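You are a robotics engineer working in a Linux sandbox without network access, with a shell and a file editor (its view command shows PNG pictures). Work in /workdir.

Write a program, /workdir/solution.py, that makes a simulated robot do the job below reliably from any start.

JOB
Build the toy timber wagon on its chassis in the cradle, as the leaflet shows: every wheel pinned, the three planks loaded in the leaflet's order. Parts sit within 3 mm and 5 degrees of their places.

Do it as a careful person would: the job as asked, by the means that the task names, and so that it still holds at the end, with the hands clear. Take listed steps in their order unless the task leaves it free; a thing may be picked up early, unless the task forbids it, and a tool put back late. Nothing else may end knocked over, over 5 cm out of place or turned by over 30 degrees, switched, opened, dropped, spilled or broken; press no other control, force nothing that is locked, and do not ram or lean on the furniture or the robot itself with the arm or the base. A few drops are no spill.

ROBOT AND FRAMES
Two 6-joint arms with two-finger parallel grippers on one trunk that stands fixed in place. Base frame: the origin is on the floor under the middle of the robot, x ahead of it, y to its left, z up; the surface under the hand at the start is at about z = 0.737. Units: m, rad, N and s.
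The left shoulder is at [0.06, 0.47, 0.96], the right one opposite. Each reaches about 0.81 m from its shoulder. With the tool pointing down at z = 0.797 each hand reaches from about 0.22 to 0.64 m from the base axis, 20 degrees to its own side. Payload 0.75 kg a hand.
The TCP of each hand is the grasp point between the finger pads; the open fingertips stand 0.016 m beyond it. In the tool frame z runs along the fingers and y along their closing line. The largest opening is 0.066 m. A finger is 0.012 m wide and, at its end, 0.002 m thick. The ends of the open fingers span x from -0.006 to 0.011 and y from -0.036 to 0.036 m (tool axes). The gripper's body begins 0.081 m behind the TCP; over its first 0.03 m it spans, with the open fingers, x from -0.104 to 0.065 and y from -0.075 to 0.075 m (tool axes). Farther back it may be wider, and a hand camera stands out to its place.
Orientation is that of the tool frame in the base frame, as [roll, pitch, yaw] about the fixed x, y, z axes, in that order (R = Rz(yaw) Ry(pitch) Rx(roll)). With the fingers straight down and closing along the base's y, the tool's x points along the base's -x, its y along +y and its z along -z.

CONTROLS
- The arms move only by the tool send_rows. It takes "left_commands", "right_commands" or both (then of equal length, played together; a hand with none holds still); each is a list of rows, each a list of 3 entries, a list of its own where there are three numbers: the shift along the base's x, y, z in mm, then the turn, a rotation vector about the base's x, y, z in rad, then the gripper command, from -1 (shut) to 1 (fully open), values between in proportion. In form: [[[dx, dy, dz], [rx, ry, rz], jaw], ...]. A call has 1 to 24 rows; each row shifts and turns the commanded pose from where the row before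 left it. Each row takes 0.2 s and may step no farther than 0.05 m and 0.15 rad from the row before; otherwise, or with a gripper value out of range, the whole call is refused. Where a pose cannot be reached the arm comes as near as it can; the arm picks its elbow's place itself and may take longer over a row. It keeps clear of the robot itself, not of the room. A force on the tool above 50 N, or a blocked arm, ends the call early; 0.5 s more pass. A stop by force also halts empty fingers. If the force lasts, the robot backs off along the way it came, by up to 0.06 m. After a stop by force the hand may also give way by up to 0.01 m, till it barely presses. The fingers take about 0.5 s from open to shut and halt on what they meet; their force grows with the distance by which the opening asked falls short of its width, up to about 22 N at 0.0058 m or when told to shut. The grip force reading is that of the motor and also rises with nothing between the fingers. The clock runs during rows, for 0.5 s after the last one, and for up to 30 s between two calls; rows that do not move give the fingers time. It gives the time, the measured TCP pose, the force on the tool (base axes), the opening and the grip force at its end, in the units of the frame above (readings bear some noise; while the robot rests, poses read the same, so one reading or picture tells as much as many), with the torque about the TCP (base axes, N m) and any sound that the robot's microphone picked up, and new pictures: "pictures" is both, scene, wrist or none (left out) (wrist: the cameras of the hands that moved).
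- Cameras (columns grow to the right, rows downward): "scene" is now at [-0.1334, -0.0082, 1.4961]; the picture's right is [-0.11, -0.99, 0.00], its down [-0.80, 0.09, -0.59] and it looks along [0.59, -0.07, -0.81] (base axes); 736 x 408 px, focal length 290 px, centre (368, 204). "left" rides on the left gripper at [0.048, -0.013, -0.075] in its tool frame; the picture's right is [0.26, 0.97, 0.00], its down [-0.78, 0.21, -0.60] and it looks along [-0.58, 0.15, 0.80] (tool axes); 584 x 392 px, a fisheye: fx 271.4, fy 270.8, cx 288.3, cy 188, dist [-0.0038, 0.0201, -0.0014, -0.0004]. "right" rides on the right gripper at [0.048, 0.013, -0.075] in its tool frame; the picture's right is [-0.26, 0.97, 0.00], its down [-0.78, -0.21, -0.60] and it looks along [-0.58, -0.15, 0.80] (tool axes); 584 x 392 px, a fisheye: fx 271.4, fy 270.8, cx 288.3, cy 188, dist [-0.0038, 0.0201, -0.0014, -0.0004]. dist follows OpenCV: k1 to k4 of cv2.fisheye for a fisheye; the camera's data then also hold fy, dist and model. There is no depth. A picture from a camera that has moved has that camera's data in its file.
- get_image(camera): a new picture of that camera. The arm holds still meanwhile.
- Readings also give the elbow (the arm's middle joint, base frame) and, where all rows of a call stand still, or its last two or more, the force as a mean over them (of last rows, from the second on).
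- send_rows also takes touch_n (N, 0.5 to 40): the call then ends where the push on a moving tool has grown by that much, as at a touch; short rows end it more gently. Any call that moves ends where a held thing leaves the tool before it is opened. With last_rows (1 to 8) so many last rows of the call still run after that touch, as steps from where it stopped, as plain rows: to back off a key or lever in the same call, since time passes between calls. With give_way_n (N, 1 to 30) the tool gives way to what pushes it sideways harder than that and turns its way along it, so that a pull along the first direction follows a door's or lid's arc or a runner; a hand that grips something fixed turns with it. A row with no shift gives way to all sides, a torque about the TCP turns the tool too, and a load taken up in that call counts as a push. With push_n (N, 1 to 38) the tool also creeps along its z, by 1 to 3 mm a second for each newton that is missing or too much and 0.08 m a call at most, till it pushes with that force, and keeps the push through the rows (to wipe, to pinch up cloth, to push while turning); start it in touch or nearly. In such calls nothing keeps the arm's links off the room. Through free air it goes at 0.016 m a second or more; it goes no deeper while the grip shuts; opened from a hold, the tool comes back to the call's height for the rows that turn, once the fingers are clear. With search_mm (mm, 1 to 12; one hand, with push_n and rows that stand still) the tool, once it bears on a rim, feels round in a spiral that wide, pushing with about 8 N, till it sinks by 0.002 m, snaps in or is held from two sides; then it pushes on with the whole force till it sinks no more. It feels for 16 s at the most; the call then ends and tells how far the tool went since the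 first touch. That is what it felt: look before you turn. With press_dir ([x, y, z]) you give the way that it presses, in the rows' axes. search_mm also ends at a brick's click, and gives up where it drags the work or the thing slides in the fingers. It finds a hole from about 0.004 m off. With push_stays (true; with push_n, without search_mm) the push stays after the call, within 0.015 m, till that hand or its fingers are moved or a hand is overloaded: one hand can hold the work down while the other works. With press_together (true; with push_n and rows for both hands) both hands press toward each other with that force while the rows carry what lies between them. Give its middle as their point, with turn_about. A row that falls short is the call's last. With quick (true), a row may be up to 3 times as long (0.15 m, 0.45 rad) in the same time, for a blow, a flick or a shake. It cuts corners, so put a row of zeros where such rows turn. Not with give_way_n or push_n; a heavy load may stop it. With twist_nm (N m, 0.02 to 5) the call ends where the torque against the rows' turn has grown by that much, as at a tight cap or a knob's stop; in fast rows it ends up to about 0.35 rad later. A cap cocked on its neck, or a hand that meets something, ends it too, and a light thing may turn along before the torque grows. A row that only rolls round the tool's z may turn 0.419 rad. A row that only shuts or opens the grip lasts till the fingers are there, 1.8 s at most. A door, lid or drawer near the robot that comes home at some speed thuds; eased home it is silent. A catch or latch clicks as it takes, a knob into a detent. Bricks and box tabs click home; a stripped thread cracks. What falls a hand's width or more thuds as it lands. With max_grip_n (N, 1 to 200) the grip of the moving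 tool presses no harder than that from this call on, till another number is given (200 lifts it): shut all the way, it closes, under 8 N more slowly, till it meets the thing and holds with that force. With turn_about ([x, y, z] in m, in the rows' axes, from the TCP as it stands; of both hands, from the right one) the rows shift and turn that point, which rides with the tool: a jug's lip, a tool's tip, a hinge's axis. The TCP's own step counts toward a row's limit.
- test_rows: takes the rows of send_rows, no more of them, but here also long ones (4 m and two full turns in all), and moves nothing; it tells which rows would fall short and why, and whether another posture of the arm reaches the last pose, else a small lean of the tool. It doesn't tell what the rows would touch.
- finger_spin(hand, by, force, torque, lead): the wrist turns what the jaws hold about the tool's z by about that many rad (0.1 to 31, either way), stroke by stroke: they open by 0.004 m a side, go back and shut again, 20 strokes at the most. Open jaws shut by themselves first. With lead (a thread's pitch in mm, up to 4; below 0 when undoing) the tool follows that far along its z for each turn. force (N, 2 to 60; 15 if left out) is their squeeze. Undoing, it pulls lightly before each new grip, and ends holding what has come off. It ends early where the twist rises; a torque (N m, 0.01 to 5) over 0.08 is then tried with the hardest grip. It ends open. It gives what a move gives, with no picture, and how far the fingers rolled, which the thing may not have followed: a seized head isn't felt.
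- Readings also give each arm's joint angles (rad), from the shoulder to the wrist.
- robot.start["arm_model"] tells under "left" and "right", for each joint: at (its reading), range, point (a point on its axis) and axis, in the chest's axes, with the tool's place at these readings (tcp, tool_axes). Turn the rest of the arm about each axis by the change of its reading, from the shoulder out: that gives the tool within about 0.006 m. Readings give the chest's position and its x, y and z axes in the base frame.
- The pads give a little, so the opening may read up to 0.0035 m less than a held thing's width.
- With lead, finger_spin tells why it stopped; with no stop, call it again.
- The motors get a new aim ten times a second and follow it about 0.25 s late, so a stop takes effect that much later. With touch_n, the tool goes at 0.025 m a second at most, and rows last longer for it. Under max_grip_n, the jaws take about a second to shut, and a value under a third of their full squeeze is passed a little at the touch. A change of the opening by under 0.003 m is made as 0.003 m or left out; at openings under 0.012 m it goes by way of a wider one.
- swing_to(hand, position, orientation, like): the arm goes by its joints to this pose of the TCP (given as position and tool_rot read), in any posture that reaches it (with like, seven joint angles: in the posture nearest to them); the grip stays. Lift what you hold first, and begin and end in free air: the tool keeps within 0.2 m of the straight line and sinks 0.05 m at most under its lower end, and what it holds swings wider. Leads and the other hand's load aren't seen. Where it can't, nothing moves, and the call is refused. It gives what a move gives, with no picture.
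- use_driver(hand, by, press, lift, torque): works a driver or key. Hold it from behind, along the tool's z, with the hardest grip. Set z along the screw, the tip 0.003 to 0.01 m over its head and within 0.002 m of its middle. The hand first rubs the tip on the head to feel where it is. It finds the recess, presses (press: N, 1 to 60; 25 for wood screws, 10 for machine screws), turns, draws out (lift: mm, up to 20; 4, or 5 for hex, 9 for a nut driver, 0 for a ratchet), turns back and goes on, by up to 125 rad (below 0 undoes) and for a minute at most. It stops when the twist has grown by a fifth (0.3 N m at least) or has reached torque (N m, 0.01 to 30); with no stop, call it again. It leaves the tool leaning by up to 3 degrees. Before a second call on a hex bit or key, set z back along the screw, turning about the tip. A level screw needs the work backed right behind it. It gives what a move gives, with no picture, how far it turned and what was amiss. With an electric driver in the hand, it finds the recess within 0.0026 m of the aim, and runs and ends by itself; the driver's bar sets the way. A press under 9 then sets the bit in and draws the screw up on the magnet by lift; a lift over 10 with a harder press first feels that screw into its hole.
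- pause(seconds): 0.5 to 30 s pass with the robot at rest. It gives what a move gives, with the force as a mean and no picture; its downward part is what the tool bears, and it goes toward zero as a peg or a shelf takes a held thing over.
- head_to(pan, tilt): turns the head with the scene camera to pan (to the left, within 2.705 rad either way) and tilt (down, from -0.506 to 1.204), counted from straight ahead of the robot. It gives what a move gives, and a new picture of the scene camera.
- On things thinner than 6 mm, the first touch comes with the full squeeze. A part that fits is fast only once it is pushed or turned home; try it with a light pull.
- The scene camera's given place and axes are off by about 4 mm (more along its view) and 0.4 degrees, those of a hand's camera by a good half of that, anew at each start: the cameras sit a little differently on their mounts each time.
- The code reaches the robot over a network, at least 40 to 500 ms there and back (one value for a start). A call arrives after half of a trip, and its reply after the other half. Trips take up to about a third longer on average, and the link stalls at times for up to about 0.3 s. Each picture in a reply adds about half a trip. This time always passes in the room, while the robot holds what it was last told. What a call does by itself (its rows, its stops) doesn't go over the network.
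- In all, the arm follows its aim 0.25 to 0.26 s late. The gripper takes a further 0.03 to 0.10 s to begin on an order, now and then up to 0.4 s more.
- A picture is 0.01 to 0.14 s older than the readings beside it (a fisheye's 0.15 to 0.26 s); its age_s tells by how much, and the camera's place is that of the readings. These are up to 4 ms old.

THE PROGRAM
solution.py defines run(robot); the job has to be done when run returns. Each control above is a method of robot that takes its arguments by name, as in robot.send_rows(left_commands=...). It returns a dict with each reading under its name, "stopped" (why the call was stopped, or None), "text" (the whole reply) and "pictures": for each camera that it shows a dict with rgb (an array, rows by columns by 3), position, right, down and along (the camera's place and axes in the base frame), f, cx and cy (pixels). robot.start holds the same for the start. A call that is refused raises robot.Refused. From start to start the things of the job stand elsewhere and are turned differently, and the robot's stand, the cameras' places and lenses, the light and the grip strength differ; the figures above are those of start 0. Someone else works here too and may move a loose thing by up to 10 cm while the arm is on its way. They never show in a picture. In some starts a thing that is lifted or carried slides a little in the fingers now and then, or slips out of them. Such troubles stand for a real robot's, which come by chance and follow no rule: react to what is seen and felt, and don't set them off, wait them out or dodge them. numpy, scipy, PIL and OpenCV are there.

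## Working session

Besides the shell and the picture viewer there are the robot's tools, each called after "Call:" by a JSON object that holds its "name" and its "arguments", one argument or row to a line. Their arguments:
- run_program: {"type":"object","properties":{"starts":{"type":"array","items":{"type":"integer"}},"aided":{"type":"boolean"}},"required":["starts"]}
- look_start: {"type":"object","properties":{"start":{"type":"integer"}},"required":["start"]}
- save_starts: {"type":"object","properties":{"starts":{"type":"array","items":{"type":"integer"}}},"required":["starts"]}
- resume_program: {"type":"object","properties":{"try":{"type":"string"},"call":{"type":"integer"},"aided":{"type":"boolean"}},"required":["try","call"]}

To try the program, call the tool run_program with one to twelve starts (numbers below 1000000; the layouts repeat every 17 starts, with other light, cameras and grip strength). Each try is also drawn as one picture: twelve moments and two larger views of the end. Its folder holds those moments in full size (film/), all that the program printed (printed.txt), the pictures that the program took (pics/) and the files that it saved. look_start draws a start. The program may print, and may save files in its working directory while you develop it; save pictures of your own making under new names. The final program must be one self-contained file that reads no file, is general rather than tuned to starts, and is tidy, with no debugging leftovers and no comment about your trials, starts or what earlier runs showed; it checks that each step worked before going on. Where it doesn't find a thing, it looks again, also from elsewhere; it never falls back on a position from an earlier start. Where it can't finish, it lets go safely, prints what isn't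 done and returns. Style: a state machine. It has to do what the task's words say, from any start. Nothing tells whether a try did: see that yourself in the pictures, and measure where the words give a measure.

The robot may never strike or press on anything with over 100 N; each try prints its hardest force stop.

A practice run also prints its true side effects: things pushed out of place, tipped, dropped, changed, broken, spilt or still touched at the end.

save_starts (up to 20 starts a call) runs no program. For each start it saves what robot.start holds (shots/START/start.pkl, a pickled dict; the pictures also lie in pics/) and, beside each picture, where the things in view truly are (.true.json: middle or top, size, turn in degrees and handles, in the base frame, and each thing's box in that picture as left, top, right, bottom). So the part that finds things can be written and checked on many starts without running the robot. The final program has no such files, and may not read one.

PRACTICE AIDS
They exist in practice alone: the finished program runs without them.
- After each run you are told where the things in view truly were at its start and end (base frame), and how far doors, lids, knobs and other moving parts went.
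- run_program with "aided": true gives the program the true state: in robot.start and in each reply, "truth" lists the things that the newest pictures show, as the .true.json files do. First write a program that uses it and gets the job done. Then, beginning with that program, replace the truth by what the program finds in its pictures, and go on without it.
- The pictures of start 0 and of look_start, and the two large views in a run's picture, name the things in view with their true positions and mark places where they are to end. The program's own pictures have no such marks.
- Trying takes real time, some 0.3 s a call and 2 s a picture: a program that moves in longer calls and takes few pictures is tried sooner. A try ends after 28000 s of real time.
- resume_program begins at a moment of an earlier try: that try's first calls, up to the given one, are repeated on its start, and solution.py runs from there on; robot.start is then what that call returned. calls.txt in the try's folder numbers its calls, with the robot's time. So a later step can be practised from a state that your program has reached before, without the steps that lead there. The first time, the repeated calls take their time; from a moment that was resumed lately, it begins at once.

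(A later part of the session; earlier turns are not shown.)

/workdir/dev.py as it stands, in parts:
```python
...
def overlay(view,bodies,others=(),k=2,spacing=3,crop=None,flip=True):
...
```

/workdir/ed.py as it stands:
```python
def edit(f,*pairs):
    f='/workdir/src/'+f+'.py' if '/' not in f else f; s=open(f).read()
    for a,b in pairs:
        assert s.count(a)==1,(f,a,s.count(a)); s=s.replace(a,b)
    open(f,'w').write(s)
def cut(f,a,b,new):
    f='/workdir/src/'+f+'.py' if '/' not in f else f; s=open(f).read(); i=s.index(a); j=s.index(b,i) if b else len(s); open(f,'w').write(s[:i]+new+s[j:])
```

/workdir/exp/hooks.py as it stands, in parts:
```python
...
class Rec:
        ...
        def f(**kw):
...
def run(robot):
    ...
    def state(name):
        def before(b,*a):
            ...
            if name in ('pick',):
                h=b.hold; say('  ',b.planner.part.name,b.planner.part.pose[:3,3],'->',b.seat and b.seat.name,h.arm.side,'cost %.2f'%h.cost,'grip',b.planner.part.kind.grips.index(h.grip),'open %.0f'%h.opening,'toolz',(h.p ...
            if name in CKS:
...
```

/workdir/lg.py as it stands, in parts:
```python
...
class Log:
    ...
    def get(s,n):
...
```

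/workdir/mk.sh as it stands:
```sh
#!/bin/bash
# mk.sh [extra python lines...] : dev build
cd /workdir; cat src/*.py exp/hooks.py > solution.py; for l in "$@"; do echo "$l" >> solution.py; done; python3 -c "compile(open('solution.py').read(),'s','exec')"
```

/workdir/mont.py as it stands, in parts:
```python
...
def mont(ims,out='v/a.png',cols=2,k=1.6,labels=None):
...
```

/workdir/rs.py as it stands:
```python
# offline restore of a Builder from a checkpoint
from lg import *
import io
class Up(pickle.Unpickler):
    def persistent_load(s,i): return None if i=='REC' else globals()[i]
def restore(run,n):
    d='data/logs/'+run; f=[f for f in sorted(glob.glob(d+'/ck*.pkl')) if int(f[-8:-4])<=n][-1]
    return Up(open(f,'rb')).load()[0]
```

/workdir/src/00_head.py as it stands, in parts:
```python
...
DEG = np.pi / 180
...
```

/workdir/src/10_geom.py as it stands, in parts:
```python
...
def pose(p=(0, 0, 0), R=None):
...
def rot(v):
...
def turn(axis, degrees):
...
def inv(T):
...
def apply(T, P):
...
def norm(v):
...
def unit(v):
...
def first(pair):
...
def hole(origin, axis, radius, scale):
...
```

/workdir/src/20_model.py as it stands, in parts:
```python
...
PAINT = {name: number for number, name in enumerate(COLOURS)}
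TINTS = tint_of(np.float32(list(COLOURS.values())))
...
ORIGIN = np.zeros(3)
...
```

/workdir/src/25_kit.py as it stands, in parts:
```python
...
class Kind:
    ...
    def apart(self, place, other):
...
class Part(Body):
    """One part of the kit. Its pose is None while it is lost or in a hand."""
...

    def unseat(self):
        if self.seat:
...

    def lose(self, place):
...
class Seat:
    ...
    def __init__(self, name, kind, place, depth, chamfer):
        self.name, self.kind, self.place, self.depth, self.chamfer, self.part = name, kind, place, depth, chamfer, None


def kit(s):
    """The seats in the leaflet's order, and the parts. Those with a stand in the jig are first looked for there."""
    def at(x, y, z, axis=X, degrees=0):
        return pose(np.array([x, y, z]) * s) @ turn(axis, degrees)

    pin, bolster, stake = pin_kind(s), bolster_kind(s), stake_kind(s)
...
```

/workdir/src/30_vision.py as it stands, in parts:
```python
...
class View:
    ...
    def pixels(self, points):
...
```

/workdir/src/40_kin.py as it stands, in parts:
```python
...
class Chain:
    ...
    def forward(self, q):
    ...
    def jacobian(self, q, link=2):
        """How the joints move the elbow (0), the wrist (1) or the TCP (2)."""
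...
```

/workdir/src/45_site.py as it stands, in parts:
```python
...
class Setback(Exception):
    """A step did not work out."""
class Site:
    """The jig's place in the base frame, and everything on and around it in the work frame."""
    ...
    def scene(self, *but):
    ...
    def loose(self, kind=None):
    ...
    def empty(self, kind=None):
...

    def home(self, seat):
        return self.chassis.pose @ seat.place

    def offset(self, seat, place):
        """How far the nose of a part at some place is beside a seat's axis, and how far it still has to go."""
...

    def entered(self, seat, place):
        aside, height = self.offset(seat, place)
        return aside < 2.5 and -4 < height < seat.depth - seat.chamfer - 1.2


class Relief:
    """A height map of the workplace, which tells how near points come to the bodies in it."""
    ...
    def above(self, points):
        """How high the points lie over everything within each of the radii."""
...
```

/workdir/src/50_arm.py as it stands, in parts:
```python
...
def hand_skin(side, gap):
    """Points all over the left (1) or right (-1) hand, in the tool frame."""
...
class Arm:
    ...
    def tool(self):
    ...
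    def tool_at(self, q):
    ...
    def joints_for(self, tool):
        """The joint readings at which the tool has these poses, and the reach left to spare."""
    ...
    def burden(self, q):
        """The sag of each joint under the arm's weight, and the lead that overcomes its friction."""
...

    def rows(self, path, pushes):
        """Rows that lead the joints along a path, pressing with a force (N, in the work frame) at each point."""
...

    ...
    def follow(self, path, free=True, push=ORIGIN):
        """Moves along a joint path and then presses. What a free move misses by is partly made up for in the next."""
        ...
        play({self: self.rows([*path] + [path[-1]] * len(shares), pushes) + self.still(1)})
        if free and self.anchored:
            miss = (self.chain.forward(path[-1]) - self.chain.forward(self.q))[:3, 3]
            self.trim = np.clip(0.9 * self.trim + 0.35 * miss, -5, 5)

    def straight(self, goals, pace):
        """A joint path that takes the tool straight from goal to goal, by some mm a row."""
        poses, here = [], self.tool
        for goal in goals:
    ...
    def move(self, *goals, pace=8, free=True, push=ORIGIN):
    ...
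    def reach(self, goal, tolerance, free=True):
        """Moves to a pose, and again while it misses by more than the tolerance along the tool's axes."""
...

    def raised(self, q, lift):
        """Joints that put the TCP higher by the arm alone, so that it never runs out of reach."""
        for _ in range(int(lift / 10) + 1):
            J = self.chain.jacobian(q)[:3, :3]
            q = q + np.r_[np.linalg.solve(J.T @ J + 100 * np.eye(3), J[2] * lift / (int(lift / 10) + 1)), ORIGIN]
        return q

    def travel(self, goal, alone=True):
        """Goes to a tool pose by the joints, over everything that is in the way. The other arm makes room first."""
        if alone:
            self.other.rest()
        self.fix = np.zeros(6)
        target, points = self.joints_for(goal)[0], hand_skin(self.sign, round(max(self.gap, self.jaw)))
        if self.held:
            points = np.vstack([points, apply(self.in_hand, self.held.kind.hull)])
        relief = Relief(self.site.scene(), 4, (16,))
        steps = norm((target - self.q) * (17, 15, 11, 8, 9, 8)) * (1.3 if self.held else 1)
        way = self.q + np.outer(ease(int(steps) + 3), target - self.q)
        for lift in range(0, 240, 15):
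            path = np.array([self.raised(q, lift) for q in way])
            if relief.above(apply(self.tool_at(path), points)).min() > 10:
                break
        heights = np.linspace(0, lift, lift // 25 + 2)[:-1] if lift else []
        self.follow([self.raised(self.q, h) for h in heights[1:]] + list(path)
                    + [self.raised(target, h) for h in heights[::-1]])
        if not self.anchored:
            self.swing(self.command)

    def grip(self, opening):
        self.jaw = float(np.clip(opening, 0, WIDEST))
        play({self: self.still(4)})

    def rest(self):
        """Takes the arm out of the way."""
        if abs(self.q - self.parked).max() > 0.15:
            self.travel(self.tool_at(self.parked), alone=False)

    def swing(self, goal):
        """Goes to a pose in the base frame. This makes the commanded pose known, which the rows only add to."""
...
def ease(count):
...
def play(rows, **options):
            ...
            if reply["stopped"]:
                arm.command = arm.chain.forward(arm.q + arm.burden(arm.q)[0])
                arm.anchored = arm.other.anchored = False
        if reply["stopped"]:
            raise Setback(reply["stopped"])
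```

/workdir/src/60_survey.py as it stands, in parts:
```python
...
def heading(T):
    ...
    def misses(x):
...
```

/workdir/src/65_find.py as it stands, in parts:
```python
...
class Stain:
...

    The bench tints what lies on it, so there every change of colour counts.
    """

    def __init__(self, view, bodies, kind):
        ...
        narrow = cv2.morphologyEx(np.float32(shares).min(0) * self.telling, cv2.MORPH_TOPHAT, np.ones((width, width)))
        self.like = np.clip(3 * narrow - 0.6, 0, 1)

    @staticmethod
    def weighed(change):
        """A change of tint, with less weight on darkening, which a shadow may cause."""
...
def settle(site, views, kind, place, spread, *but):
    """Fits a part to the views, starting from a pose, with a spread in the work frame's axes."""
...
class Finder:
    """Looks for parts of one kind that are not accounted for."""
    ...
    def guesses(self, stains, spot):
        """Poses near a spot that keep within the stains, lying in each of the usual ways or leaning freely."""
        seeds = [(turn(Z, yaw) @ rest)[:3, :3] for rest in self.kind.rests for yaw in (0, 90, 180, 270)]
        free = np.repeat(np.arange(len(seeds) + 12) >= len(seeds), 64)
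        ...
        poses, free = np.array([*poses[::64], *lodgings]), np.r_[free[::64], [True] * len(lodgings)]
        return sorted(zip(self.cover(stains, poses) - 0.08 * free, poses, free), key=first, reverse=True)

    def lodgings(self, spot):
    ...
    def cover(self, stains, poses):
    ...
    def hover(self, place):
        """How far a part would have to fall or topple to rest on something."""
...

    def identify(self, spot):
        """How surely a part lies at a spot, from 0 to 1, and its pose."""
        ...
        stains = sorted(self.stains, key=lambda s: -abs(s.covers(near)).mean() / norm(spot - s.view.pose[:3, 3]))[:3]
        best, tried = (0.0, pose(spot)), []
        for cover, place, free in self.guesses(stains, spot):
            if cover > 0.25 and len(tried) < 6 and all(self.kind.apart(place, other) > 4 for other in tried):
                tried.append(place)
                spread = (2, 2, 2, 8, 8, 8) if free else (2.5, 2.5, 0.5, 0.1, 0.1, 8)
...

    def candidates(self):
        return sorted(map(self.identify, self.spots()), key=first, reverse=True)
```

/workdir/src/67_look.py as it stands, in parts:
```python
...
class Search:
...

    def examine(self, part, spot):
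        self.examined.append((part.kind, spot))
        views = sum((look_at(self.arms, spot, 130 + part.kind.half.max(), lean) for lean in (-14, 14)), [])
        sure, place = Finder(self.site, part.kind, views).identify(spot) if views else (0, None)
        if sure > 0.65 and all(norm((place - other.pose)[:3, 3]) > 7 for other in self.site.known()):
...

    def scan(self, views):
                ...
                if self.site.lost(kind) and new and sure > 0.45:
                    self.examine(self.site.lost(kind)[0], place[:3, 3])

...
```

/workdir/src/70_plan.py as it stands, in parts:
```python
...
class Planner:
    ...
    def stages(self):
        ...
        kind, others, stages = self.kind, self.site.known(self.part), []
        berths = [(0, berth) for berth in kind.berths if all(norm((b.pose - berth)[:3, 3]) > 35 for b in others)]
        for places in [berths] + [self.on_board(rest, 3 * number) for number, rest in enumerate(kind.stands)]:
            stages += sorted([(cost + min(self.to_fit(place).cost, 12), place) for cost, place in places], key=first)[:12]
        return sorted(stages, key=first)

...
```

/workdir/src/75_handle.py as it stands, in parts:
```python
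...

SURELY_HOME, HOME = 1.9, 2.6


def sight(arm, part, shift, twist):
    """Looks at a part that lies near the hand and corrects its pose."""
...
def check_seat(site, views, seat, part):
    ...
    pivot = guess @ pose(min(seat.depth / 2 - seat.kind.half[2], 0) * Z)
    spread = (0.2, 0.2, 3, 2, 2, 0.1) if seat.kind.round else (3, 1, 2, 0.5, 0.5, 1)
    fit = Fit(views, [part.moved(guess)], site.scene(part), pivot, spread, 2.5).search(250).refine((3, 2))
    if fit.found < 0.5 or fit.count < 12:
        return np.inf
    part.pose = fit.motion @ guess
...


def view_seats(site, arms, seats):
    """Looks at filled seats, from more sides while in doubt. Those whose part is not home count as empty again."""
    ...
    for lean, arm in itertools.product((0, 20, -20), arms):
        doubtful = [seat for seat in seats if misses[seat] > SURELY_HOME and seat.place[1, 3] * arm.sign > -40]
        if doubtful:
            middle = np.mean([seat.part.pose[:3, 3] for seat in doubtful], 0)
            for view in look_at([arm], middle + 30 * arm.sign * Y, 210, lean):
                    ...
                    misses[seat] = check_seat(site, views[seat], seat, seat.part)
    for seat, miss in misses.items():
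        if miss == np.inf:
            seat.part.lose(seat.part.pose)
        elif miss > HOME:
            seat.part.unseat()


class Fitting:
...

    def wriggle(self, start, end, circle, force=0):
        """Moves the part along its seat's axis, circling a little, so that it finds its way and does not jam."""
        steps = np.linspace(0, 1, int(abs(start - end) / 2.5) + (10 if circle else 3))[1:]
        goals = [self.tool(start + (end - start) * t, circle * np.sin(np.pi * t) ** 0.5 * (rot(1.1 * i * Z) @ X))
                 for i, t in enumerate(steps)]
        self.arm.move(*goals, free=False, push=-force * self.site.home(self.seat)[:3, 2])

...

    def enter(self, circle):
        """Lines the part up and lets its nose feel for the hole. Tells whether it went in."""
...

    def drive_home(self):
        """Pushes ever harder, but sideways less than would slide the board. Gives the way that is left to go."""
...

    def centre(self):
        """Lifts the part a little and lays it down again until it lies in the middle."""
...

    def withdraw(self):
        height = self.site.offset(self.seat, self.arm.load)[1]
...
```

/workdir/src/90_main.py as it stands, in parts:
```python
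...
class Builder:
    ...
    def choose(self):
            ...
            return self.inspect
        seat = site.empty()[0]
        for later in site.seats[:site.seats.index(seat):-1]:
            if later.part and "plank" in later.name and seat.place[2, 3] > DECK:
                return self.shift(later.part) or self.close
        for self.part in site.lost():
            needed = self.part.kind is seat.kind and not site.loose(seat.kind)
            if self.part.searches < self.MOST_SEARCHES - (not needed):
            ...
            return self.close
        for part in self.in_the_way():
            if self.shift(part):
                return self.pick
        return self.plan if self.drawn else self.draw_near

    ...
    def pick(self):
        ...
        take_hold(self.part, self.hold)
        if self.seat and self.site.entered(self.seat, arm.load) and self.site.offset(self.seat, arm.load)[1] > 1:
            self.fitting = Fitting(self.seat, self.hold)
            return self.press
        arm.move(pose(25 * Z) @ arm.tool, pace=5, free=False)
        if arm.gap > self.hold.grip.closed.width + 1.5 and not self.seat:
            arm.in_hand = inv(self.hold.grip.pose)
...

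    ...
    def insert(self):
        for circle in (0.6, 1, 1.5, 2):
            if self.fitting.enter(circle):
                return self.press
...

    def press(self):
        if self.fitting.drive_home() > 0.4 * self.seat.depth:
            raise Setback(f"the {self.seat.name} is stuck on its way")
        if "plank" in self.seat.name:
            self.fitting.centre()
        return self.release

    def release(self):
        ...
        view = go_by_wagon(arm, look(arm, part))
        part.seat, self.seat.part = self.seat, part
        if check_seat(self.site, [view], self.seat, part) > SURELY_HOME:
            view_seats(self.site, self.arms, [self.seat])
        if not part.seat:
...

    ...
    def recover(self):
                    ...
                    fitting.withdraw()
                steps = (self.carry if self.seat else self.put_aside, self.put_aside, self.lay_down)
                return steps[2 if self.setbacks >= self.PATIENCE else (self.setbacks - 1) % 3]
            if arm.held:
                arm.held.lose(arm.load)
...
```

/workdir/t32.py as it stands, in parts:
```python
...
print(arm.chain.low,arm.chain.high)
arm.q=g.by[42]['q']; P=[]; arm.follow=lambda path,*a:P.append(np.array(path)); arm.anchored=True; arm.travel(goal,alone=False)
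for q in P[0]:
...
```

```bash
cd /workdir && cat > e.py <<'EOF'
from ed import *
cut('50_arm','    def raised(self','    def grip(self','''    def raised(self, q, lift):
        """Joints that put the TCP higher. A stretched arm lets the hand lean, so that it never runs out of reach."""
        steps = int(lift / 10) + 1
        for _ in range(steps):
            J = self.chain.jacobian(q) * np.repeat([1, 15 * np.clip(q[2] - 1, 0, 2)], 3)[:, None]
            q = q + np.linalg.solve(J.T @ J + 100 * np.eye(6), J[2] * lift / steps)
        return q

    def flyover(self, way):
        """The least lift that takes the hand and its load over everything along a joint path, or else the best."""
        points = hand_skin(self.sign, round(max(self.gap, self.jaw)))
        if self.held:
            points = np.vstack([points, apply(self.in_hand, self.held.kind.hull)])
        relief, room = Relief(self.site.scene(), 4, (16,)), {}
        for lift in range(0, 240, 15):
            path = np.array([self.raised(q, lift) for q in way])
            room[lift] = relief.above(apply(self.tool_at(path), points)).min()
            if room[lift] > 10:
                break
        return max(room, key=room.get)

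    def travel(self, goal, alone=True):
        """Goes to a tool pose by the joints, over everything that is in the way. The other arm makes room first."""
        if alone:
            self.other.rest()
        self.fix = np.zeros(6)
        target = self.joints_for(goal)[0]
        steps = norm((target - self.q) * (17, 15, 11, 8, 9, 8)) * (1.3 if self.held else 1)
        way = self.q + np.outer(ease(int(steps) + 3), target - self.q)
        lift = self.flyover(way)
        heights, over = np.linspace(0, lift, lift // 25 + 2)[:-1], [self.raised(q, lift) for q in way]
        self.follow([self.raised(self.q, height) for height in heights[1:]] + over)
        if not self.anchored:
            self.swing(self.aim(over[-1]))
        if lift:
            self.follow([self.raised(target, height) for height in heights[::-1]])

''')
edit('50_arm',('''        if free and self.anchored:
            miss = (self.chain.forward(path[-1]) - self.chain.forward(self.q))[:3, 3]
            self.trim = np.clip(0.9 * self.trim + 0.35 * miss, -5, 5)
''','''        miss = (self.chain.forward(path[-1]) - self.chain.forward(self.q))[:3, 3]
        if free and norm(miss) > 12:
            self.cast_off()
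        elif free and self.anchored and norm(miss) < 8:
            self.trim = np.clip(0.9 * self.trim + 0.35 * miss, -5, 5)
'''),('''    def rows(self, path''','''    def aim(self, q):
        """The commanded pose that holds the joints at some angles."""
        return self.chain.forward(q + self.burden(q)[0])

    def cast_off(self):
        """After a stop, or a pose out of reach, the robot goes on from about where the arm is."""
        self.command, self.anchored = self.aim(self.q), False

    def rows(self, path'''),('''                arm.command = arm.chain.forward(arm.q + arm.burden(arm.q)[0])
                arm.anchored = arm.other.anchored = False
''','''                arm.cast_off()
                arm.other.anchored = False
'''))
# seats
edit('25_kit',('''self.chamfer, self.part = name, kind, place, depth, chamfer, None
''','''self.chamfer, self.part = name, kind, place, depth, chamfer, None

    def covers(self, other):
        """Whether the part in this seat bars the way into another one."""
        beyond = apply(inv(other.place) @ self.place, self.kind.hull)
        beyond = beyond[beyond[:, 2] > other.kind.half[2] + 1]
        return (abs(beyond[:, :2]) < other.kind.half[:2] + 0.5).all(1).any()
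'''))
edit('45_site',('''    def home(self, seat):''','''    def covering(self, seat):
        return [other.part for other in self.seats if other.part and other.covers(seat)]

    def home(self, seat):'''),('''    def entered(self, seat, place):
        aside, height = self.offset(seat, place)
        return aside < 2.5 and''','''    def entered(self, seat, place, play=6):
        aside, height = self.offset(seat, place)
        return aside < play and'''))
edit('75_handle',('''SURELY_HOME, HOME = 1.9, 2.6


''',''),('''def view_seats(site''','''def leeway(site, seat):
    """How far from home a part is left alone. A wheel has to leave room for its pin, which then keeps it in place."""
    free, covered = (2.1, 5) if "wheel" in seat.name else (2.6, 3.1)
    return covered if site.covering(seat) else free


def surely_home(site, seat, miss):
    return miss < leeway(site, seat) - 0.7


def view_seats(site'''),('''        doubtful = [seat for seat in seats if misses[seat] > SURELY_HOME and seat.place[1, 3] * arm.sign > -40]
''','''        doubtful = [seat for seat in seats
                    if seat.place[1, 3] * arm.sign > -40 and not surely_home(site, seat, misses[seat])]
'''),('''    for seat, miss in misses.items():
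        if miss == np.inf:
            seat.part.lose(seat.part.pose)
        elif miss > HOME:
            seat.part.unseat()
''','''    for seat, miss in reversed(misses.items()):
        if leeway(site, seat) < miss < np.inf:
            seat.part.unseat()
        elif miss == np.inf and not site.covering(seat):
            seat.part.lose(seat.part.pose)
'''),('''    spread = (0.2, 0.2, 3, 2, 2, 0.1) if seat.kind.round else (3, 1, 2, 0.5, 0.5, 1)
''','''    spread = (0.2, 0.2, 3, 2, 2, 0.1) if seat.kind.round else (seat.kind.half[0] / 16, 1, 2, 0.5, 0.5, 1)
'''),('''    if fit.found < 0.5 or fit.count < 12:
''','''    if fit.found < 0.5 or fit.count < 12 or fit.support[np.argmax(spread)] < 0.35:
'''))
cut('75_handle','    def enter(self','    def drive_home','''    def entered(self):
        return self.site.entered(self.seat, self.arm.load, 2.5)

    def enter(self, circle, nearer):
        """Lines the part up and lets its nose feel for the hole. Tells whether it went in.

        The camera judges distance worst, so the aim may be taken a little nearer to it or farther.
        """
        depth, lead = self.seat.depth, self.seat.chamfer + 4
        aim = nearer * unit((inv(self.site.home(self.seat)) @ self.tool(depth) @ self.arm.mount)[:3, 3] * (1, 1, 0))
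        self.arm.reach(self.tool(depth + 3, aim), (1.8, 1.3, 1.8))
        self.wriggle(depth + 1, depth - lead, circle, aim=aim)
        aside, height = self.measure()
        if aside < 1.5 and not self.entered():
            self.wriggle(height - 2, height - 7, 1, aim=aim)
            self.measure()
        return self.entered()

''')
cut('75_handle','    def centre(self','    def withdraw','''    def hover(self):
        """Centres a plank just over its place, where the fingertips cannot drag the one below. Gives its height."""
        for _ in range(5):
            self.arm.reach(self.tool(2.5), (1.2, 0.9, 1.4), free=False)
            aside, height = self.measure()
            if aside < 1.3 and 0.8 < height < 4:
                break
        return height

''')
edit('75_handle',('def wriggle(self, start, end, circle, force=0):','def wriggle(self, start, end, circle, force=0, aim=ORIGIN):'),
('''        goals = [self.tool(start + (end - start) * t, circle * np.sin(np.pi * t) ** 0.5 * (rot(1.1 * i * Z) @ X))
''','''        goals = [self.tool(start + (end - start) * t, aim + circle * np.sin(np.pi * t) ** 0.5 * (rot(1.1 * i * Z) @ X))
'''))
edit('70_plan',('''        berths = [(0, berth) for berth in kind.berths if all(norm((b.pose - berth)[:3, 3]) > 35 for b in others)]
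''','''        berths = [(0, berth) for berth in kind.berths
                  if kind.name != "stake" and all(norm((other.pose - berth)[:3, 3]) > 35 for other in others)]
'''),('''            stages += sorted([(cost + min(self.to_fit(place).cost, 12), place) for cost, place in places], key=first)[:12]
''','''            weighed = [(cost + min(self.to_fit(place).cost, 12), place) for cost, place in places]
            stages += sorted(weighed, key=first)[:12]
'''))
edit('25_kit',('''    def unseat(self):''','''    def sit(self, seat):
        self.seat, seat.part = seat, self

    def unseat(self):'''))
cut('90_main','        seat = site.empty()[0]\n        for later','        for self.part in site.lost','''        seat = site.empty()[0]
        for part in site.loose(seat.kind):
            if site.entered(seat, part.pose) and surely_home(site, seat, max(site.offset(seat, part.pose))):
                part.sit(seat)
                return self.choose
''')
edit('90_main',('''        for part in self.in_the_way():
            if self.shift(part):
                return self.pick
''','''        if site.covering(seat):
            return self.shift(site.covering(seat)[-1]) or self.close
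        for part in self.in_the_way():
            if self.shift(part):
                return self.pick
'''),('''        if self.seat and self.site.entered(self.seat, arm.load) and self.site.offset(self.seat, arm.load)[1] > 1:
            self.fitting = Fitting(self.seat, self.hold)
            return self.press
        arm.move(pose(25 * Z) @ arm.tool, pace=5, free=False)
''','''        for seat in self.site.empty(self.part.kind):
            if self.site.entered(seat, arm.load) and seat is self.seat:
                self.fitting = Fitting(seat, self.hold)
                return self.press
            if self.site.entered(seat, arm.load):
                Fitting(seat, self.hold).withdraw()
        sunk = -self.planner.relief.above(apply(arm.load, self.part.kind.hull))[:, 3].min()
        arm.move(pose(max(25, sunk + 5) * Z) @ arm.tool, pace=5, free=False)
'''),('''        for circle in (0.6, 1, 1.5, 2):
            if self.fitting.enter(circle):''','''        for circle, nearer in ((0.6, 0), (1.2, 0), (1.2, 1.8), (1.2, -1.8)):
            if self.fitting.enter(circle, nearer):'''),('''        if self.fitting.drive_home() > 0.4 * self.seat.depth:
            raise Setback(f"the {self.seat.name} is stuck on its way")
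        if "plank" in self.seat.name:
            self.fitting.centre()
''','''        height = self.fitting.hover() if "plank" in self.seat.name else self.fitting.drive_home()
        if height > 0.4 * self.seat.depth:
            raise Setback(f"the {self.seat.name} is stuck on its way")
'''),('''        part.seat, self.seat.part = self.seat, part
        if check_seat(self.site, [view], self.seat, part) > SURELY_HOME:
''','''        part.sit(self.seat)
        if not surely_home(self.site, self.seat, check_seat(self.site, [view], self.seat, part)):
'''),('''                steps = (self.carry if self.seat else self.put_aside, self.put_aside, self.lay_down)
                return steps[2 if self.setbacks >= self.PATIENCE else (self.setbacks - 1) % 3]
''','''                steps = [self.carry] * bool(self.seat) + [self.put_aside] * (not self.hold.grip.risk) + [self.lay_down]
                return self.lay_down if self.setbacks >= self.PATIENCE else steps[(self.setbacks - 1) % len(steps)]
'''))
edit('/workdir/exp/hooks.py',('grips.index(h.grip)','grips.index(h.grip.closed) if h.grip.closed in b.planner.part.kind.grips else -1,"risk",h.grip.risk'))
EOF
python3 e.py && ./mk.sh "LIMIT=2200" && cat fd.py lg.py dev.py t38.py
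```

```text
from sv import *
import lg
def data(d):
    if d.startswith('data/sv'):
        D,site,V,T=survey_of(d); return site,V,T
    g=lg.Log(d); L=g.L[:12]; site=g.get(g.L[12]['n'])[2]; site.seats,site.parts=kit(site.scale); V=[]; T=[]
    for l in L:
        v=g.get(l['n'])[1]; v.pose=pose(v.pose[:3,3]*site.scale/l['scale'],v.pose[:3,:3]); V.append(v)
        for t in l['truth'] or []:
            if 'centre' not in t: continue
            t['p']=apply(inv(site.frame),np.array(t['centre'])*1000)
            if not any(u['name']==t['name'] and norm(u['p']-t['p'])<5 for u in T): T.append(t)
    return site,V,T
if __name__=='__main__':
  for d in sys.argv[1:]:
    site,V,T=data(d); s=site.scale; print(d)
    for kind in (site.parts[7].kind,site.parts[-1].kind):
        t0=time.time(); F=Finder(site,kind,V); C=F.candidates(); tr=[t for t in T if kind.name in t['name']]; K=[]
        for q,P in C:
            if all(norm((P-Q)[:3,3])>12 for _,Q in K): K.append((q,P))
        for i,(q,P) in enumerate(K[:len(tr)+1]):
            c=apply(P,(0,0,-10*s*(kind.name=='linchpin'))); u=min(tr,key=lambda t:norm(t['p']-c))
            if q>0: print('   ',kind.name[:3],'%.2f'%q,c.round(0),'tilt %d/%d'%(angle(P[:3,2],Z),u['tilt']),'err',(c-u['p']).round(0) if norm(c-u['p'])<20 else 'FALSE')
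        for p,(q,P) in zip([p for p in site.parts if p.kind is kind],K): p.pose=P
        print('      %d spots %.1fs'%(len(C),time.time()-t0))
from dev import *
class Log:
    def __init__(s,d):
        s.d=d if '/' in d else 'runs/'+d; s.L=pickle.load(open(s.d+'/log.pkl','rb'))
        for h in ('left','right'):
            F=sorted(glob.glob(f'{s.d}/pics/*_{h}.png'),key=lambda f:int(f.split('/')[-1].split('_')[0])); own=[l for l in s.L if l['side']==h]
            for l,f in zip(own,F[1:]): l['file']=f
        s.by={l['n']:l for l in s.L}
    def get(s,n):
        l=s.by[n]; p=json.load(open(l['file'][:-3]+'json')); p['rgb']=cv2.imread(l['file'])[...,::-1]; v=View(p); v.pose=l['pose']
        site=Site(l['frame'],l['scale']); site.chassis.pose=l['chassis']; site.first_frame=l.get('first',l['frame'])
        for p,P in zip(site.parts,l['parts']): p.pose=P
        v.riders=[Body("hand", finger_solids(l['gap'], grow=0.3) + palm_solids(l['gap']), inv(l['mount']))]
        held=None
        if l['held'] is not None: held=Part(site.parts[l['held']].kind,v.pose@inv(l['mount'])@l['in_hand'])
        return l,v,site,held
    def show(s,n,k=2,r=None,raw=False,at=None):
        l,v,site,held=s.get(n); c=v.pixels(apply(v.pose@inv(l['mount']),FINGERTIP+5*Z) if at is None else np.array(at,float))
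        return overlay(v,[] if raw else site.known()+([held] if held else []),site.room(),k=k,crop=r and (c,r))
if __name__=='__main__':
    # lg.py run cols k radius n...   (n with r suffix = raw)
    g=Log(sys.argv[1]); N=sys.argv[5:]
    mont([g.show(int(n.rstrip('r')),float(sys.argv[3]),int(sys.argv[4]) or None,n.endswith('r')) for n in N],cols=int(sys.argv[2]),k=1,labels=N)
import glob, pickle, json, time, sys
def load(g,upto='99'):
    for f in sorted(glob.glob('/workdir/src/*.py')):
        if f.split('/')[-1][:2]<=upto: exec(compile(open(f).read(),f,'exec'),g)
load(globals())
from mont import mont
np.set_printoptions(precision=2,suppress=True,linewidth=200)
def overlay(view,bodies,others=(),k=2,spacing=3,crop=None,flip=True):
    im=cv2.resize(view.rgb[...,::-1].astype(np.uint8),None,fx=k,fy=k,interpolation=cv2.INTER_CUBIC)
    if bodies:
      e=Edges(view,bodies,others,spacing)
      if len(e.points):
        uv=view.pixels(e.points); off,w=e.match(uv,2.5)
        for p,o,ww in zip(uv,off,w):
            c=(0,255,0) if ww>0.1 and abs(o)<1.2 else (255,0,255)
            cv2.circle(im,tuple(int(round(x*16)) for x in (p+0.5)*k-0.5),14,c,-1,cv2.LINE_AA,4)
    if crop is not None:
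        (u,v),r=crop; u=int(np.clip(u,r,view.rgb.shape[1]-r)); v=int(np.clip(v,r,view.rgb.shape[0]-r))
        im=im[int((v-r)*k):int((v+r)*k),int((u-r)*k):int((u+r)*k)]
    return im[::-1,::-1] if view.dist is not None and flip else im
from lg import *
for a in sys.argv[1:]:
    r,n0=a.split(':'); L=pickle.load(open('data/logs/'+r+'/log.pkl','rb')); print(r); F=None
    for l in L:
        if l['n']<int(n0) or l['n']>int(n0)+75: continue
        F=l['frame'] if F is None else F
        print(l['n'],*['%s%s'%(t['name'].replace('wagon ','')[:4],np.r_[apply(inv(F),np.array(t['centre'])*1000)[:2],t['tilt']%90].round().astype(int).tolist()) for t in sorted(l['truth'] or [],key=lambda t:t['name']) if 'centre' in t and any(w in t['name'] for w in('plank','stake','bolster')) and abs(apply(inv(F),np.array(t['centre'])*1000)[1])<60])
```

```bash
cd /workdir && cat > e.py <<'EOF'
from ed import *
edit('50_arm',('''        if free and norm(miss) > 12:
            self.cast_off()
        elif free''','''        self.anchored &= not free or norm(miss) < 12
        if free'''),('''        if not self.anchored:
            self.swing(self.aim(over[-1]))
''','''        if not self.anchored:
            self.command = self.aim(self.q)
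            self.swing(self.aim(over[-1]))
'''),('''    def cast_off(self):
        """After a stop, or a pose out of reach, the robot goes on from about where the arm is."""
        self.command, self.anchored = self.aim(self.q), False

''',''),('''                arm.cast_off()
                arm.other.anchored = False
''','''                arm.command = arm.aim(arm.q)
                arm.anchored = arm.other.anchored = False
'''))
edit('65_find',('''        self.like = np.clip(3 * narrow - 0.6, 0, 1)
''','''        self.like = np.clip(3 * narrow - 0.6, 0, 1)
        if norm(TINTS[PAINT[kind.paint]] - TINTS[PAINT["bench"]]) < 0.2:
            self.telling *= np.where(paint == PAINT["bench"], 0.3 + 0.7 * self.like, 1)
'''),('''    The bench tints what lies on it, so there every change of colour counts.
''','''    The bench tints what lies on it, so there every change of colour counts, and bare wood may show none.
'''),('def identify(self, spot):','def identify(self, spot, *hunches):'),('''        for cover, place, free in self.guesses(stains, spot):
''','''        for cover, place, free in [(1, hunch, True) for hunch in hunches] + self.guesses(stains, spot):
'''),('len(tried) < 6 and all(self.kind.apart(place, other) > 4 for other in tried):\n                tried.append(place)','len(tried) < 6 and all(self.kind.apart(place, other) > 4 for other in tried):\n                tried += [place] * int(cover < 1)'))
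edit('67_look',('''    def examine(self, part, spot):
''','''    def examine(self, part, hunch):
        spot = hunch[:3, 3]
'''),('.identify(spot) if','.identify(spot, hunch) if'),('[0], place[:3, 3])','[0], place)'))
EOF
python3 e.py; cat > t39.py <<'EOF'
from rs import *
print([(k,round(float(norm(TINTS[PAINT[k]]-TINTS[PAINT['bench']])),2)) for k in PAINT])
site=Site(pose(),1)
for s in site.seats: print(s.name,[o.name for o in site.seats if o.covers(s)])
g=Log('data/logs/015_start28')
for N in ((74,76,78),(514,516,518)):
    site=g.get(N[-1])[2]; kind=site.parts[7].kind; V=[g.get(n)[1] for n in N]
    T=[apply(inv(site.frame),np.array(t['centre'])*1000) for t in g.by[N[-1]]['truth'] if 'bolster' in t['name'] and 'centre' in t]; print(T)
    for q,P in Finder(site,kind,V[:1]).candidates()[:2]:
        print('cand',round(q,2),P[:3,3],P[:3,2])
        for k in range(3):
            q2,P2=Finder(site,kind,V[1:]).identify(P[:3,3],P); print('    ',round(q2,2),P2[:3,3],P2[:3,2])
EOF
python3 t39.py; sed -i 's/arm.follow=lambda path,\*a/arm.follow=lambda path,*a/' t32.py; python3 t32.py | head -42
```

```text
[('room', 0.58), ('robot', 1.42), ('finger', 1.38), ('board', 0.48), ('fixture', 0.43), ('bench', 0.0), ('paper', 0.35), ('blue', 1.0), ('wood', 0.1), ('hole', 1.37), ('yellow', 0.94), ('red', 1.32), ('pin', 0.78), ('stake', 0.27), ('dark', 0.54), ('pale', 0.28), ('reddish', 0.35)]
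front right wheel ['front right linchpin']
front left wheel ['front left linchpin']
rear right wheel ['rear right linchpin']
rear left wheel ['rear left linchpin']
rear right linchpin []
front right linchpin []
rear left linchpin []
front left linchpin []
rear bolster ['rear left stake', 'rear right stake', 'dark plank', 'pale plank', 'reddish plank']
front bolster ['front left stake', 'front right stake', 'dark plank', 'pale plank', 'reddish plank']
rear left stake []
rear right stake []
front left stake []
front right stake []
dark plank ['pale plank', 'reddish plank']
pale plank ['reddish plank']
reddish plank []
[array([-179.27, -200.14,   10.93]), array([ 135.97, -194.03,   10.93])]
cand 0.29 [ 130.75 -174.8    17.35] [0.59 0.19 0.78]
     0.16 [ 141.73 -195.27   15.51] [0.47 0.3  0.83]
     0.09 [ 141.01 -194.95   16.28] [-0.47 -0.31 -0.83]
     0.51 [ 141.27 -195.21    9.54] [ 0.01 -0.02 -1.  ]
[array([90.27, -0.48, 74.93]), array([ 136.58, -195.24,   10.93])]
cand 0.37 [ 138.08 -198.54   15.55] [-0.96 -0.25 -0.11]
     0.71 [ 141.53 -195.18   10.14] [-0.  0.  1.]
     0.39 [ 146.89 -193.33   15.99] [0.71 0.21 0.67]
     0.71 [ 141.53 -195.19   10.14] [-0.  0.  1.]
cand 0.01 [-143.99  110.23   10.67] [-0.96 -0.28 -0.  ]
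     0.0 [-143.99  110.23   10.67] [0. 0. 1.]
     0.0 [-143.99  110.23   10.67] [0. 0. 1.]
     0.0 [-143.99  110.23   10.67] [0. 0. 1.]
q at stop [ 0.25  0.34  2.34  1.12  0.28 -1.09] tool base [ 387.88 -336.1   768.97] work [  -2.43 -254.21   26.33] [ 0.18  0.37 -0.91]
[array([ 212.67, -431.5 , 1222.04]), array([ 339.74, -399.54,  952.16]), array([ 387.88, -336.1 ,  768.97])]
from [ 0.55 -0.12  2.74 -0.5   0.61  0.89] [-138.7  -377.08   68.61]
0.0024212053998184935 [ 0.35  0.54  1.65  0.26  1.02 -0.24] [  50.63 -176.77   74.95] [-0.16  0.18 -0.97]
[-3.05 -1.82  0.03 -3.05 -1.83 -3.05] [3.05 1.22 3.11 3.05 2.2  3.05]
[ 0.58 -0.23  2.73 -0.45  0.72  0.85] [ 230.69 -428.15  835.39] [ 0.14 -0.25 -0.96]
[ 0.59 -0.34  2.7  -0.42  0.83  0.81] [ 229.87 -428.19  857.72] [ 0.16 -0.26 -0.95]
[ 0.59 -0.33  2.7  -0.42  0.84  0.8 ] [ 231.17 -427.34  857.94] [ 0.15 -0.26 -0.95]
[ 0.58 -0.31  2.68 -0.41  0.84  0.79] [ 235.05 -424.81  858.57] [ 0.15 -0.26 -0.96]
[ 0.57 -0.29  2.65 -0.4   0.84  0.76] [ 241.39 -420.63  859.52] [ 0.14 -0.25 -0.96]
[ 0.56 -0.25  2.61 -0.38  0.84  0.73] [ 250.03 -414.91  860.7 ] [ 0.13 -0.24 -0.96]
[ 0.55 -0.21  2.56 -0.35  0.85  0.68] [ 260.78 -407.75  861.95] [ 0.11 -0.23 -0.97]
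[ 0.53 -0.16  2.5  -0.32  0.86  0.63] [ 273.37 -399.29  863.13] [ 0.1  -0.22 -0.97]
[ 0.52 -0.11  2.44 -0.28  0.87  0.57] [ 287.53 -389.73  864.13] [ 0.08 -0.2  -0.98]
[ 0.5  -0.06  2.37 -0.24  0.89  0.5 ] [ 302.95 -379.29  864.85] [ 0.05 -0.18 -0.98]
[ 0.48 -0.    2.29 -0.19  0.9   0.43] [ 319.31 -368.2   865.25] [ 0.03 -0.15 -0.99]
[ 0.46  0.06  2.21 -0.14  0.92  0.36] [ 336.24 -356.75  865.32] [ 0.01 -0.12 -0.99]
[ 0.45  0.11  2.13 -0.09  0.94  0.28] [ 353.38 -345.23  865.11] [-0.01 -0.08 -1.  ]
[ 0.43  0.17  2.06 -0.04  0.96  0.2 ] [ 370.35 -333.94  864.7 ] [-0.03 -0.04 -1.  ]
[0.41 0.22 1.98 0.02 0.98 0.12] [ 386.76 -323.18  864.16] [-0.04 -0.   -1.  ]
[0.4  0.27 1.91 0.07 1.   0.05] [ 402.23 -313.22  863.59] [-0.05  0.04 -1.  ]
[ 0.39  0.31  1.84  0.11  1.02 -0.02] [ 416.4  -304.27  863.05] [-0.06  0.08 -0.99]
[ 0.37  0.35  1.79  0.15  1.04 -0.08] [ 428.93 -296.51  862.61] [-0.07  0.11 -0.99]
[ 0.36  0.38  1.74  0.19  1.05 -0.13] [ 439.56 -290.07  862.26] [-0.08  0.15 -0.99]
[ 0.36  0.41  1.7   0.22  1.06 -0.17] [ 448.05 -285.02  862.02] [-0.08  0.17 -0.98]
[ 0.35  0.43  1.67  0.24  1.07 -0.2 ] [ 454.23 -281.4   861.87] [-0.09  0.19 -0.98]
[ 0.35  0.44  1.65  0.25  1.08 -0.22] [ 457.98 -279.23  861.79] [-0.09  0.2  -0.98]
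[ 0.35  0.44  1.65  0.26  1.08 -0.23] [ 459.24 -278.5   861.77] [-0.09  0.21 -0.97]
--
0 -23.095085 4 [-1.2 34.5 16. ] [ 254.91 -378.69  793.27]
30 6.6283493 4 [-1.2 34.5 16. ] [ 254.36 -378.41  822.99]
60 36.50522 4 [-1.2 34.5 16. ] [ 253.62 -378.19  852.87]
90 66.51172 4 [-1.2 34.5 16. ] [ 252.93 -378.05  882.88]
120 96.95322 4 [-1.2 33.  16. ] [ 252.48 -379.45  913.32]
150 128.41815 5 [ 8.8 34.5 16. ] [ 254.56 -370.53  943.85]
180 158.75523 5 [ 8.8 33.  16. ] [ 254.42 -372.02  974.18]
210 188.78925 5 [ 8.8 33.  16. ] [ 254.22 -372.08 1004.22]
[ 0.55 -0.12  2.74 -0.5   0.61  0.89] [-0.15 -0.05  2.6   0.27  0.78 -0.45] [  60.  -469.9  959.8] [ 59.53   0.   300.01] 300.0062999338597 199.74827612234807
```

```bash
cd /workdir && cat > t40.py <<'EOF'
from rs import *
g=Log('data/logs/015_start28'); ims=[]
P=pose((141.5,-195.2,10.1))
for N in ((74,76,78),(514,516,518)):
    site=g.get(N[-1])[2]; kind=site.parts[7].kind; V=[g.get(n)[1] for n in N]
    if N[0]==74:
        best=max([(f.found,p) for yaw in range(0,180,15) for p,f in [settle(site,V,kind,P@turn(Z,yaw),(2,2,.5,.1,.1,8))]],key=first); P=best[1]; print(best[0],P[:3,3],heading(P)/DEG)
    F=Finder(site,kind,V)
    for v,s in zip(V,F.stains):
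        c=v.pixels(P[:3,3]); ims.append(overlay(v,[Part(kind,P)],site.scene(),k=2,crop=(c,80)))
        w=copy.copy(v); w.rgb=np.dstack([s.like*255,s.telling*128,s.like*0]); ims.append(overlay(w,[],k=2,crop=(c,80)))
        print(round(settle(site,[v],kind,P,(2,2,.5,.1,.1,8))[1].found,2),F.cover([s],P[None]))
mont(ims,cols=6,k=0.8)
EOF
python3 t40.py
```

```text
0.9834219297198328 [ 140.84 -195.49    9.84] 106.41323191795772
1.0 [0.11]
0.98 [0.25]
0.97 [0.09]
0.98 [0.36]
0.99 [0.35]
0.98 [0.21]
```

View /workdir/v/a.png

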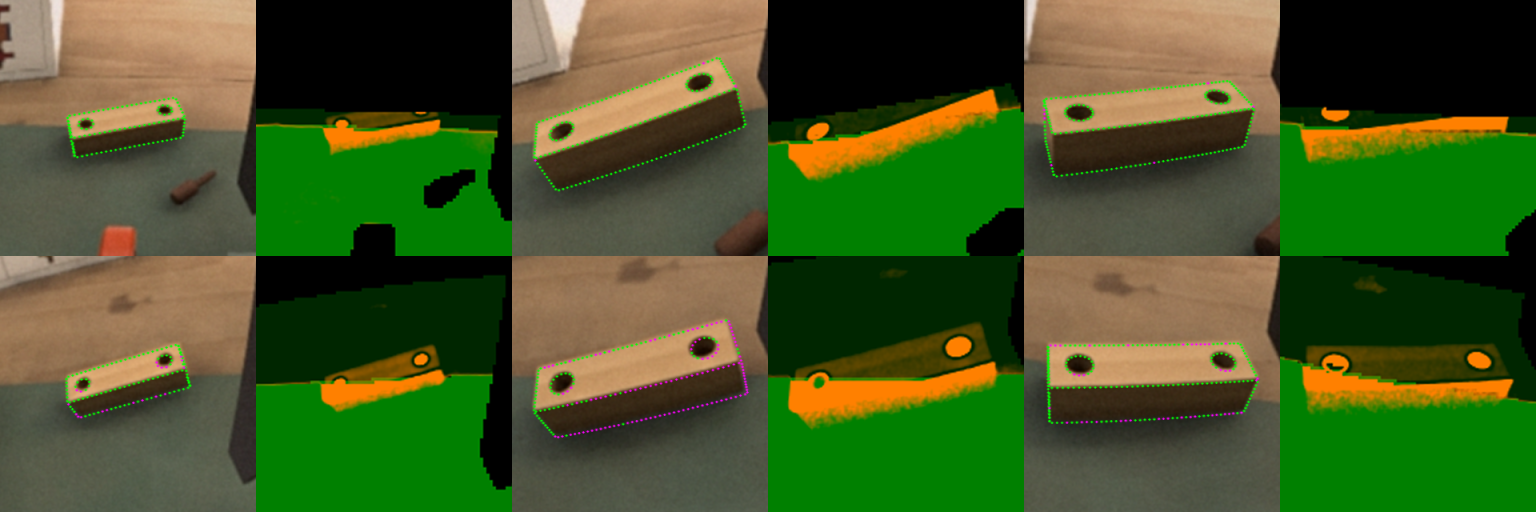

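```bash
cd /workdir && cat > e.py <<'EOF'
from ed import *
edit('65_find',('''        return sorted(zip(self.cover(stains, poses) - 0.08 * free, poses, free), key=first, reverse=True)
''','''        merit = self.cover(stains, poses) - 0.08 * free
        merit[merit[:4].argmax()] += 0.4
        return sorted(zip(merit, poses, free), key=first, reverse=True)
'''),('''        """Poses near a spot that keep within the stains, lying in each of the usual ways or leaning freely."""
''','''        """Poses near a spot that keep within the stains, lying or leaning freely. The usual way to lie comes first."""
'''))
cut('65_find','        best, tried = (0.0','    def candidates','''        tries = []
        for merit, place, free in self.guesses(stains, spot):
            if merit > 0.25 and all(self.kind.apart(place, other) > 4 for other, _ in tries):
                tries.append((place, free))
        tries = tries[:6] + [(hunch, True) for hunch in hunches]
        return max([self.judge(stains, *trial) for trial in tries], key=first, default=(0.0, pose(spot)))

    def judge(self, stains, place, free):
        slack = 1 + self.kind.half.min() / 2.5
        spread = (2, 2, 2, 8, 8, 8) if free else (slack, slack, 0.5, 0.1, 0.1, 8)
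        place, fit = settle(self.site, [stain.view for stain in stains], self.kind, place, spread)
        sure = fit.found * fit.count / (fit.count + 8) * min(1, 0.75 + 0.5 * self.cover(stains, place[None])[0])
        return sure - np.clip(0.025 * self.hover(place), 0.05 * free, 0.3), place

''')
EOF
python3 e.py; python3 t39.py | tail -n +19; ls data; time python3 fd.py data/logs/015_start{28,22,16,3,30} data/sv*/ 2>&1 | tail -90
```

```text
[array([-179.27, -200.14,   10.93]), array([ 135.97, -194.03,   10.93])]
cand 0.71 [ 141.   -195.71    9.57] [-0. -0.  1.]
     0.79 [ 140.88 -195.47    9.81] [-0. -0.  1.]
     0.79 [ 140.88 -195.47    9.81] [-0. -0.  1.]
     0.79 [ 140.88 -195.47    9.81] [-0. -0.  1.]
[array([90.27, -0.48, 74.93]), array([ 136.58, -195.24,   10.93])]
cand 0.8 [ 142.08 -195.6     9.82] [-0. -0.  1.]
     0.75 [ 141.54 -195.15   10.24] [-0.01  0.    1.  ]
     0.75 [ 141.53 -195.19   10.14] [-0.  0.  1.]
     0.75 [ 141.53 -195.12   10.24] [-0.01  0.    1.  ]
cand -0.01 [-142.06  114.7     9.75] [-0. -0.  1.]
     -0.03 [-132.15  112.87    9.75] [0. 0. 1.]
     -0.03 [-139.41  107.92    9.75] [0. 0. 1.]
     -0.03 [-155.3   121.47    9.75] [0. 0. 1.]
bad.pkl
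dims.pkl
fit14.pkl
fr12.pkl
fr14.pkl
fr4.pkl
fr6.pkl
logs
mounts.pkl
sv
tour14.pkl
wave11.pkl
wave12.pkl
wave14.pkl
wave9.pkl
data/logs/015_start28
    bol 0.91 [-175. -200.   10.] tilt 0/0 err [ 4. -0. -1.]
    bol 0.75 [ 141. -195.   10.] tilt 0/0 err [ 5. -1. -1.]
    bol 0.27 [174. 232.  -2.] tilt 0/0 err FALSE
      10 spots 8.6s
    lin 0.82 [ -98. -402.    5.] tilt 89/90 err [ 3. -1. -1.]
    lin 0.82 [ -56. -380.    5.] tilt 89/90 err [ 5. -0. -2.]
    lin 0.81 [  95. -242.    5.] tilt 89/90 err [ 5. -1. -2.]
    lin 0.79 [  45. -304.    5.] tilt 89/90 err [ 4. -1. -2.]
    lin 0.26 [-183. -156.    8.] tilt 31/90 err FALSE
      8 spots 6.7s
Traceback (most recent call last):
  File "/workdir/fd.py", line 16, in <module>
    site,V,T=data(d); s=site.scale; print(d)
             ~~~~^^^
  File "/workdir/fd.py", line 6, in data
    g=lg.Log(d); L=g.L[:12]; site=g.get(g.L[12]['n'])[2]; site.seats,site.parts=kit(site.scale); V=[]; T=[]
  File "/workdir/lg.py", line 4, in __init__
    s.d=d if '/' in d else 'runs/'+d; s.L=pickle.load(open(s.d+'/log.pkl','rb'))
                                                      ~~~~^^^^^^^^^^^^^^^^^^^^^
FileNotFoundError: [Errno 2] No such file or directory: 'data/logs/015_start22/log.pkl'
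real	0m16.262s
user	0m18.809s
sys	0m0.620s
```

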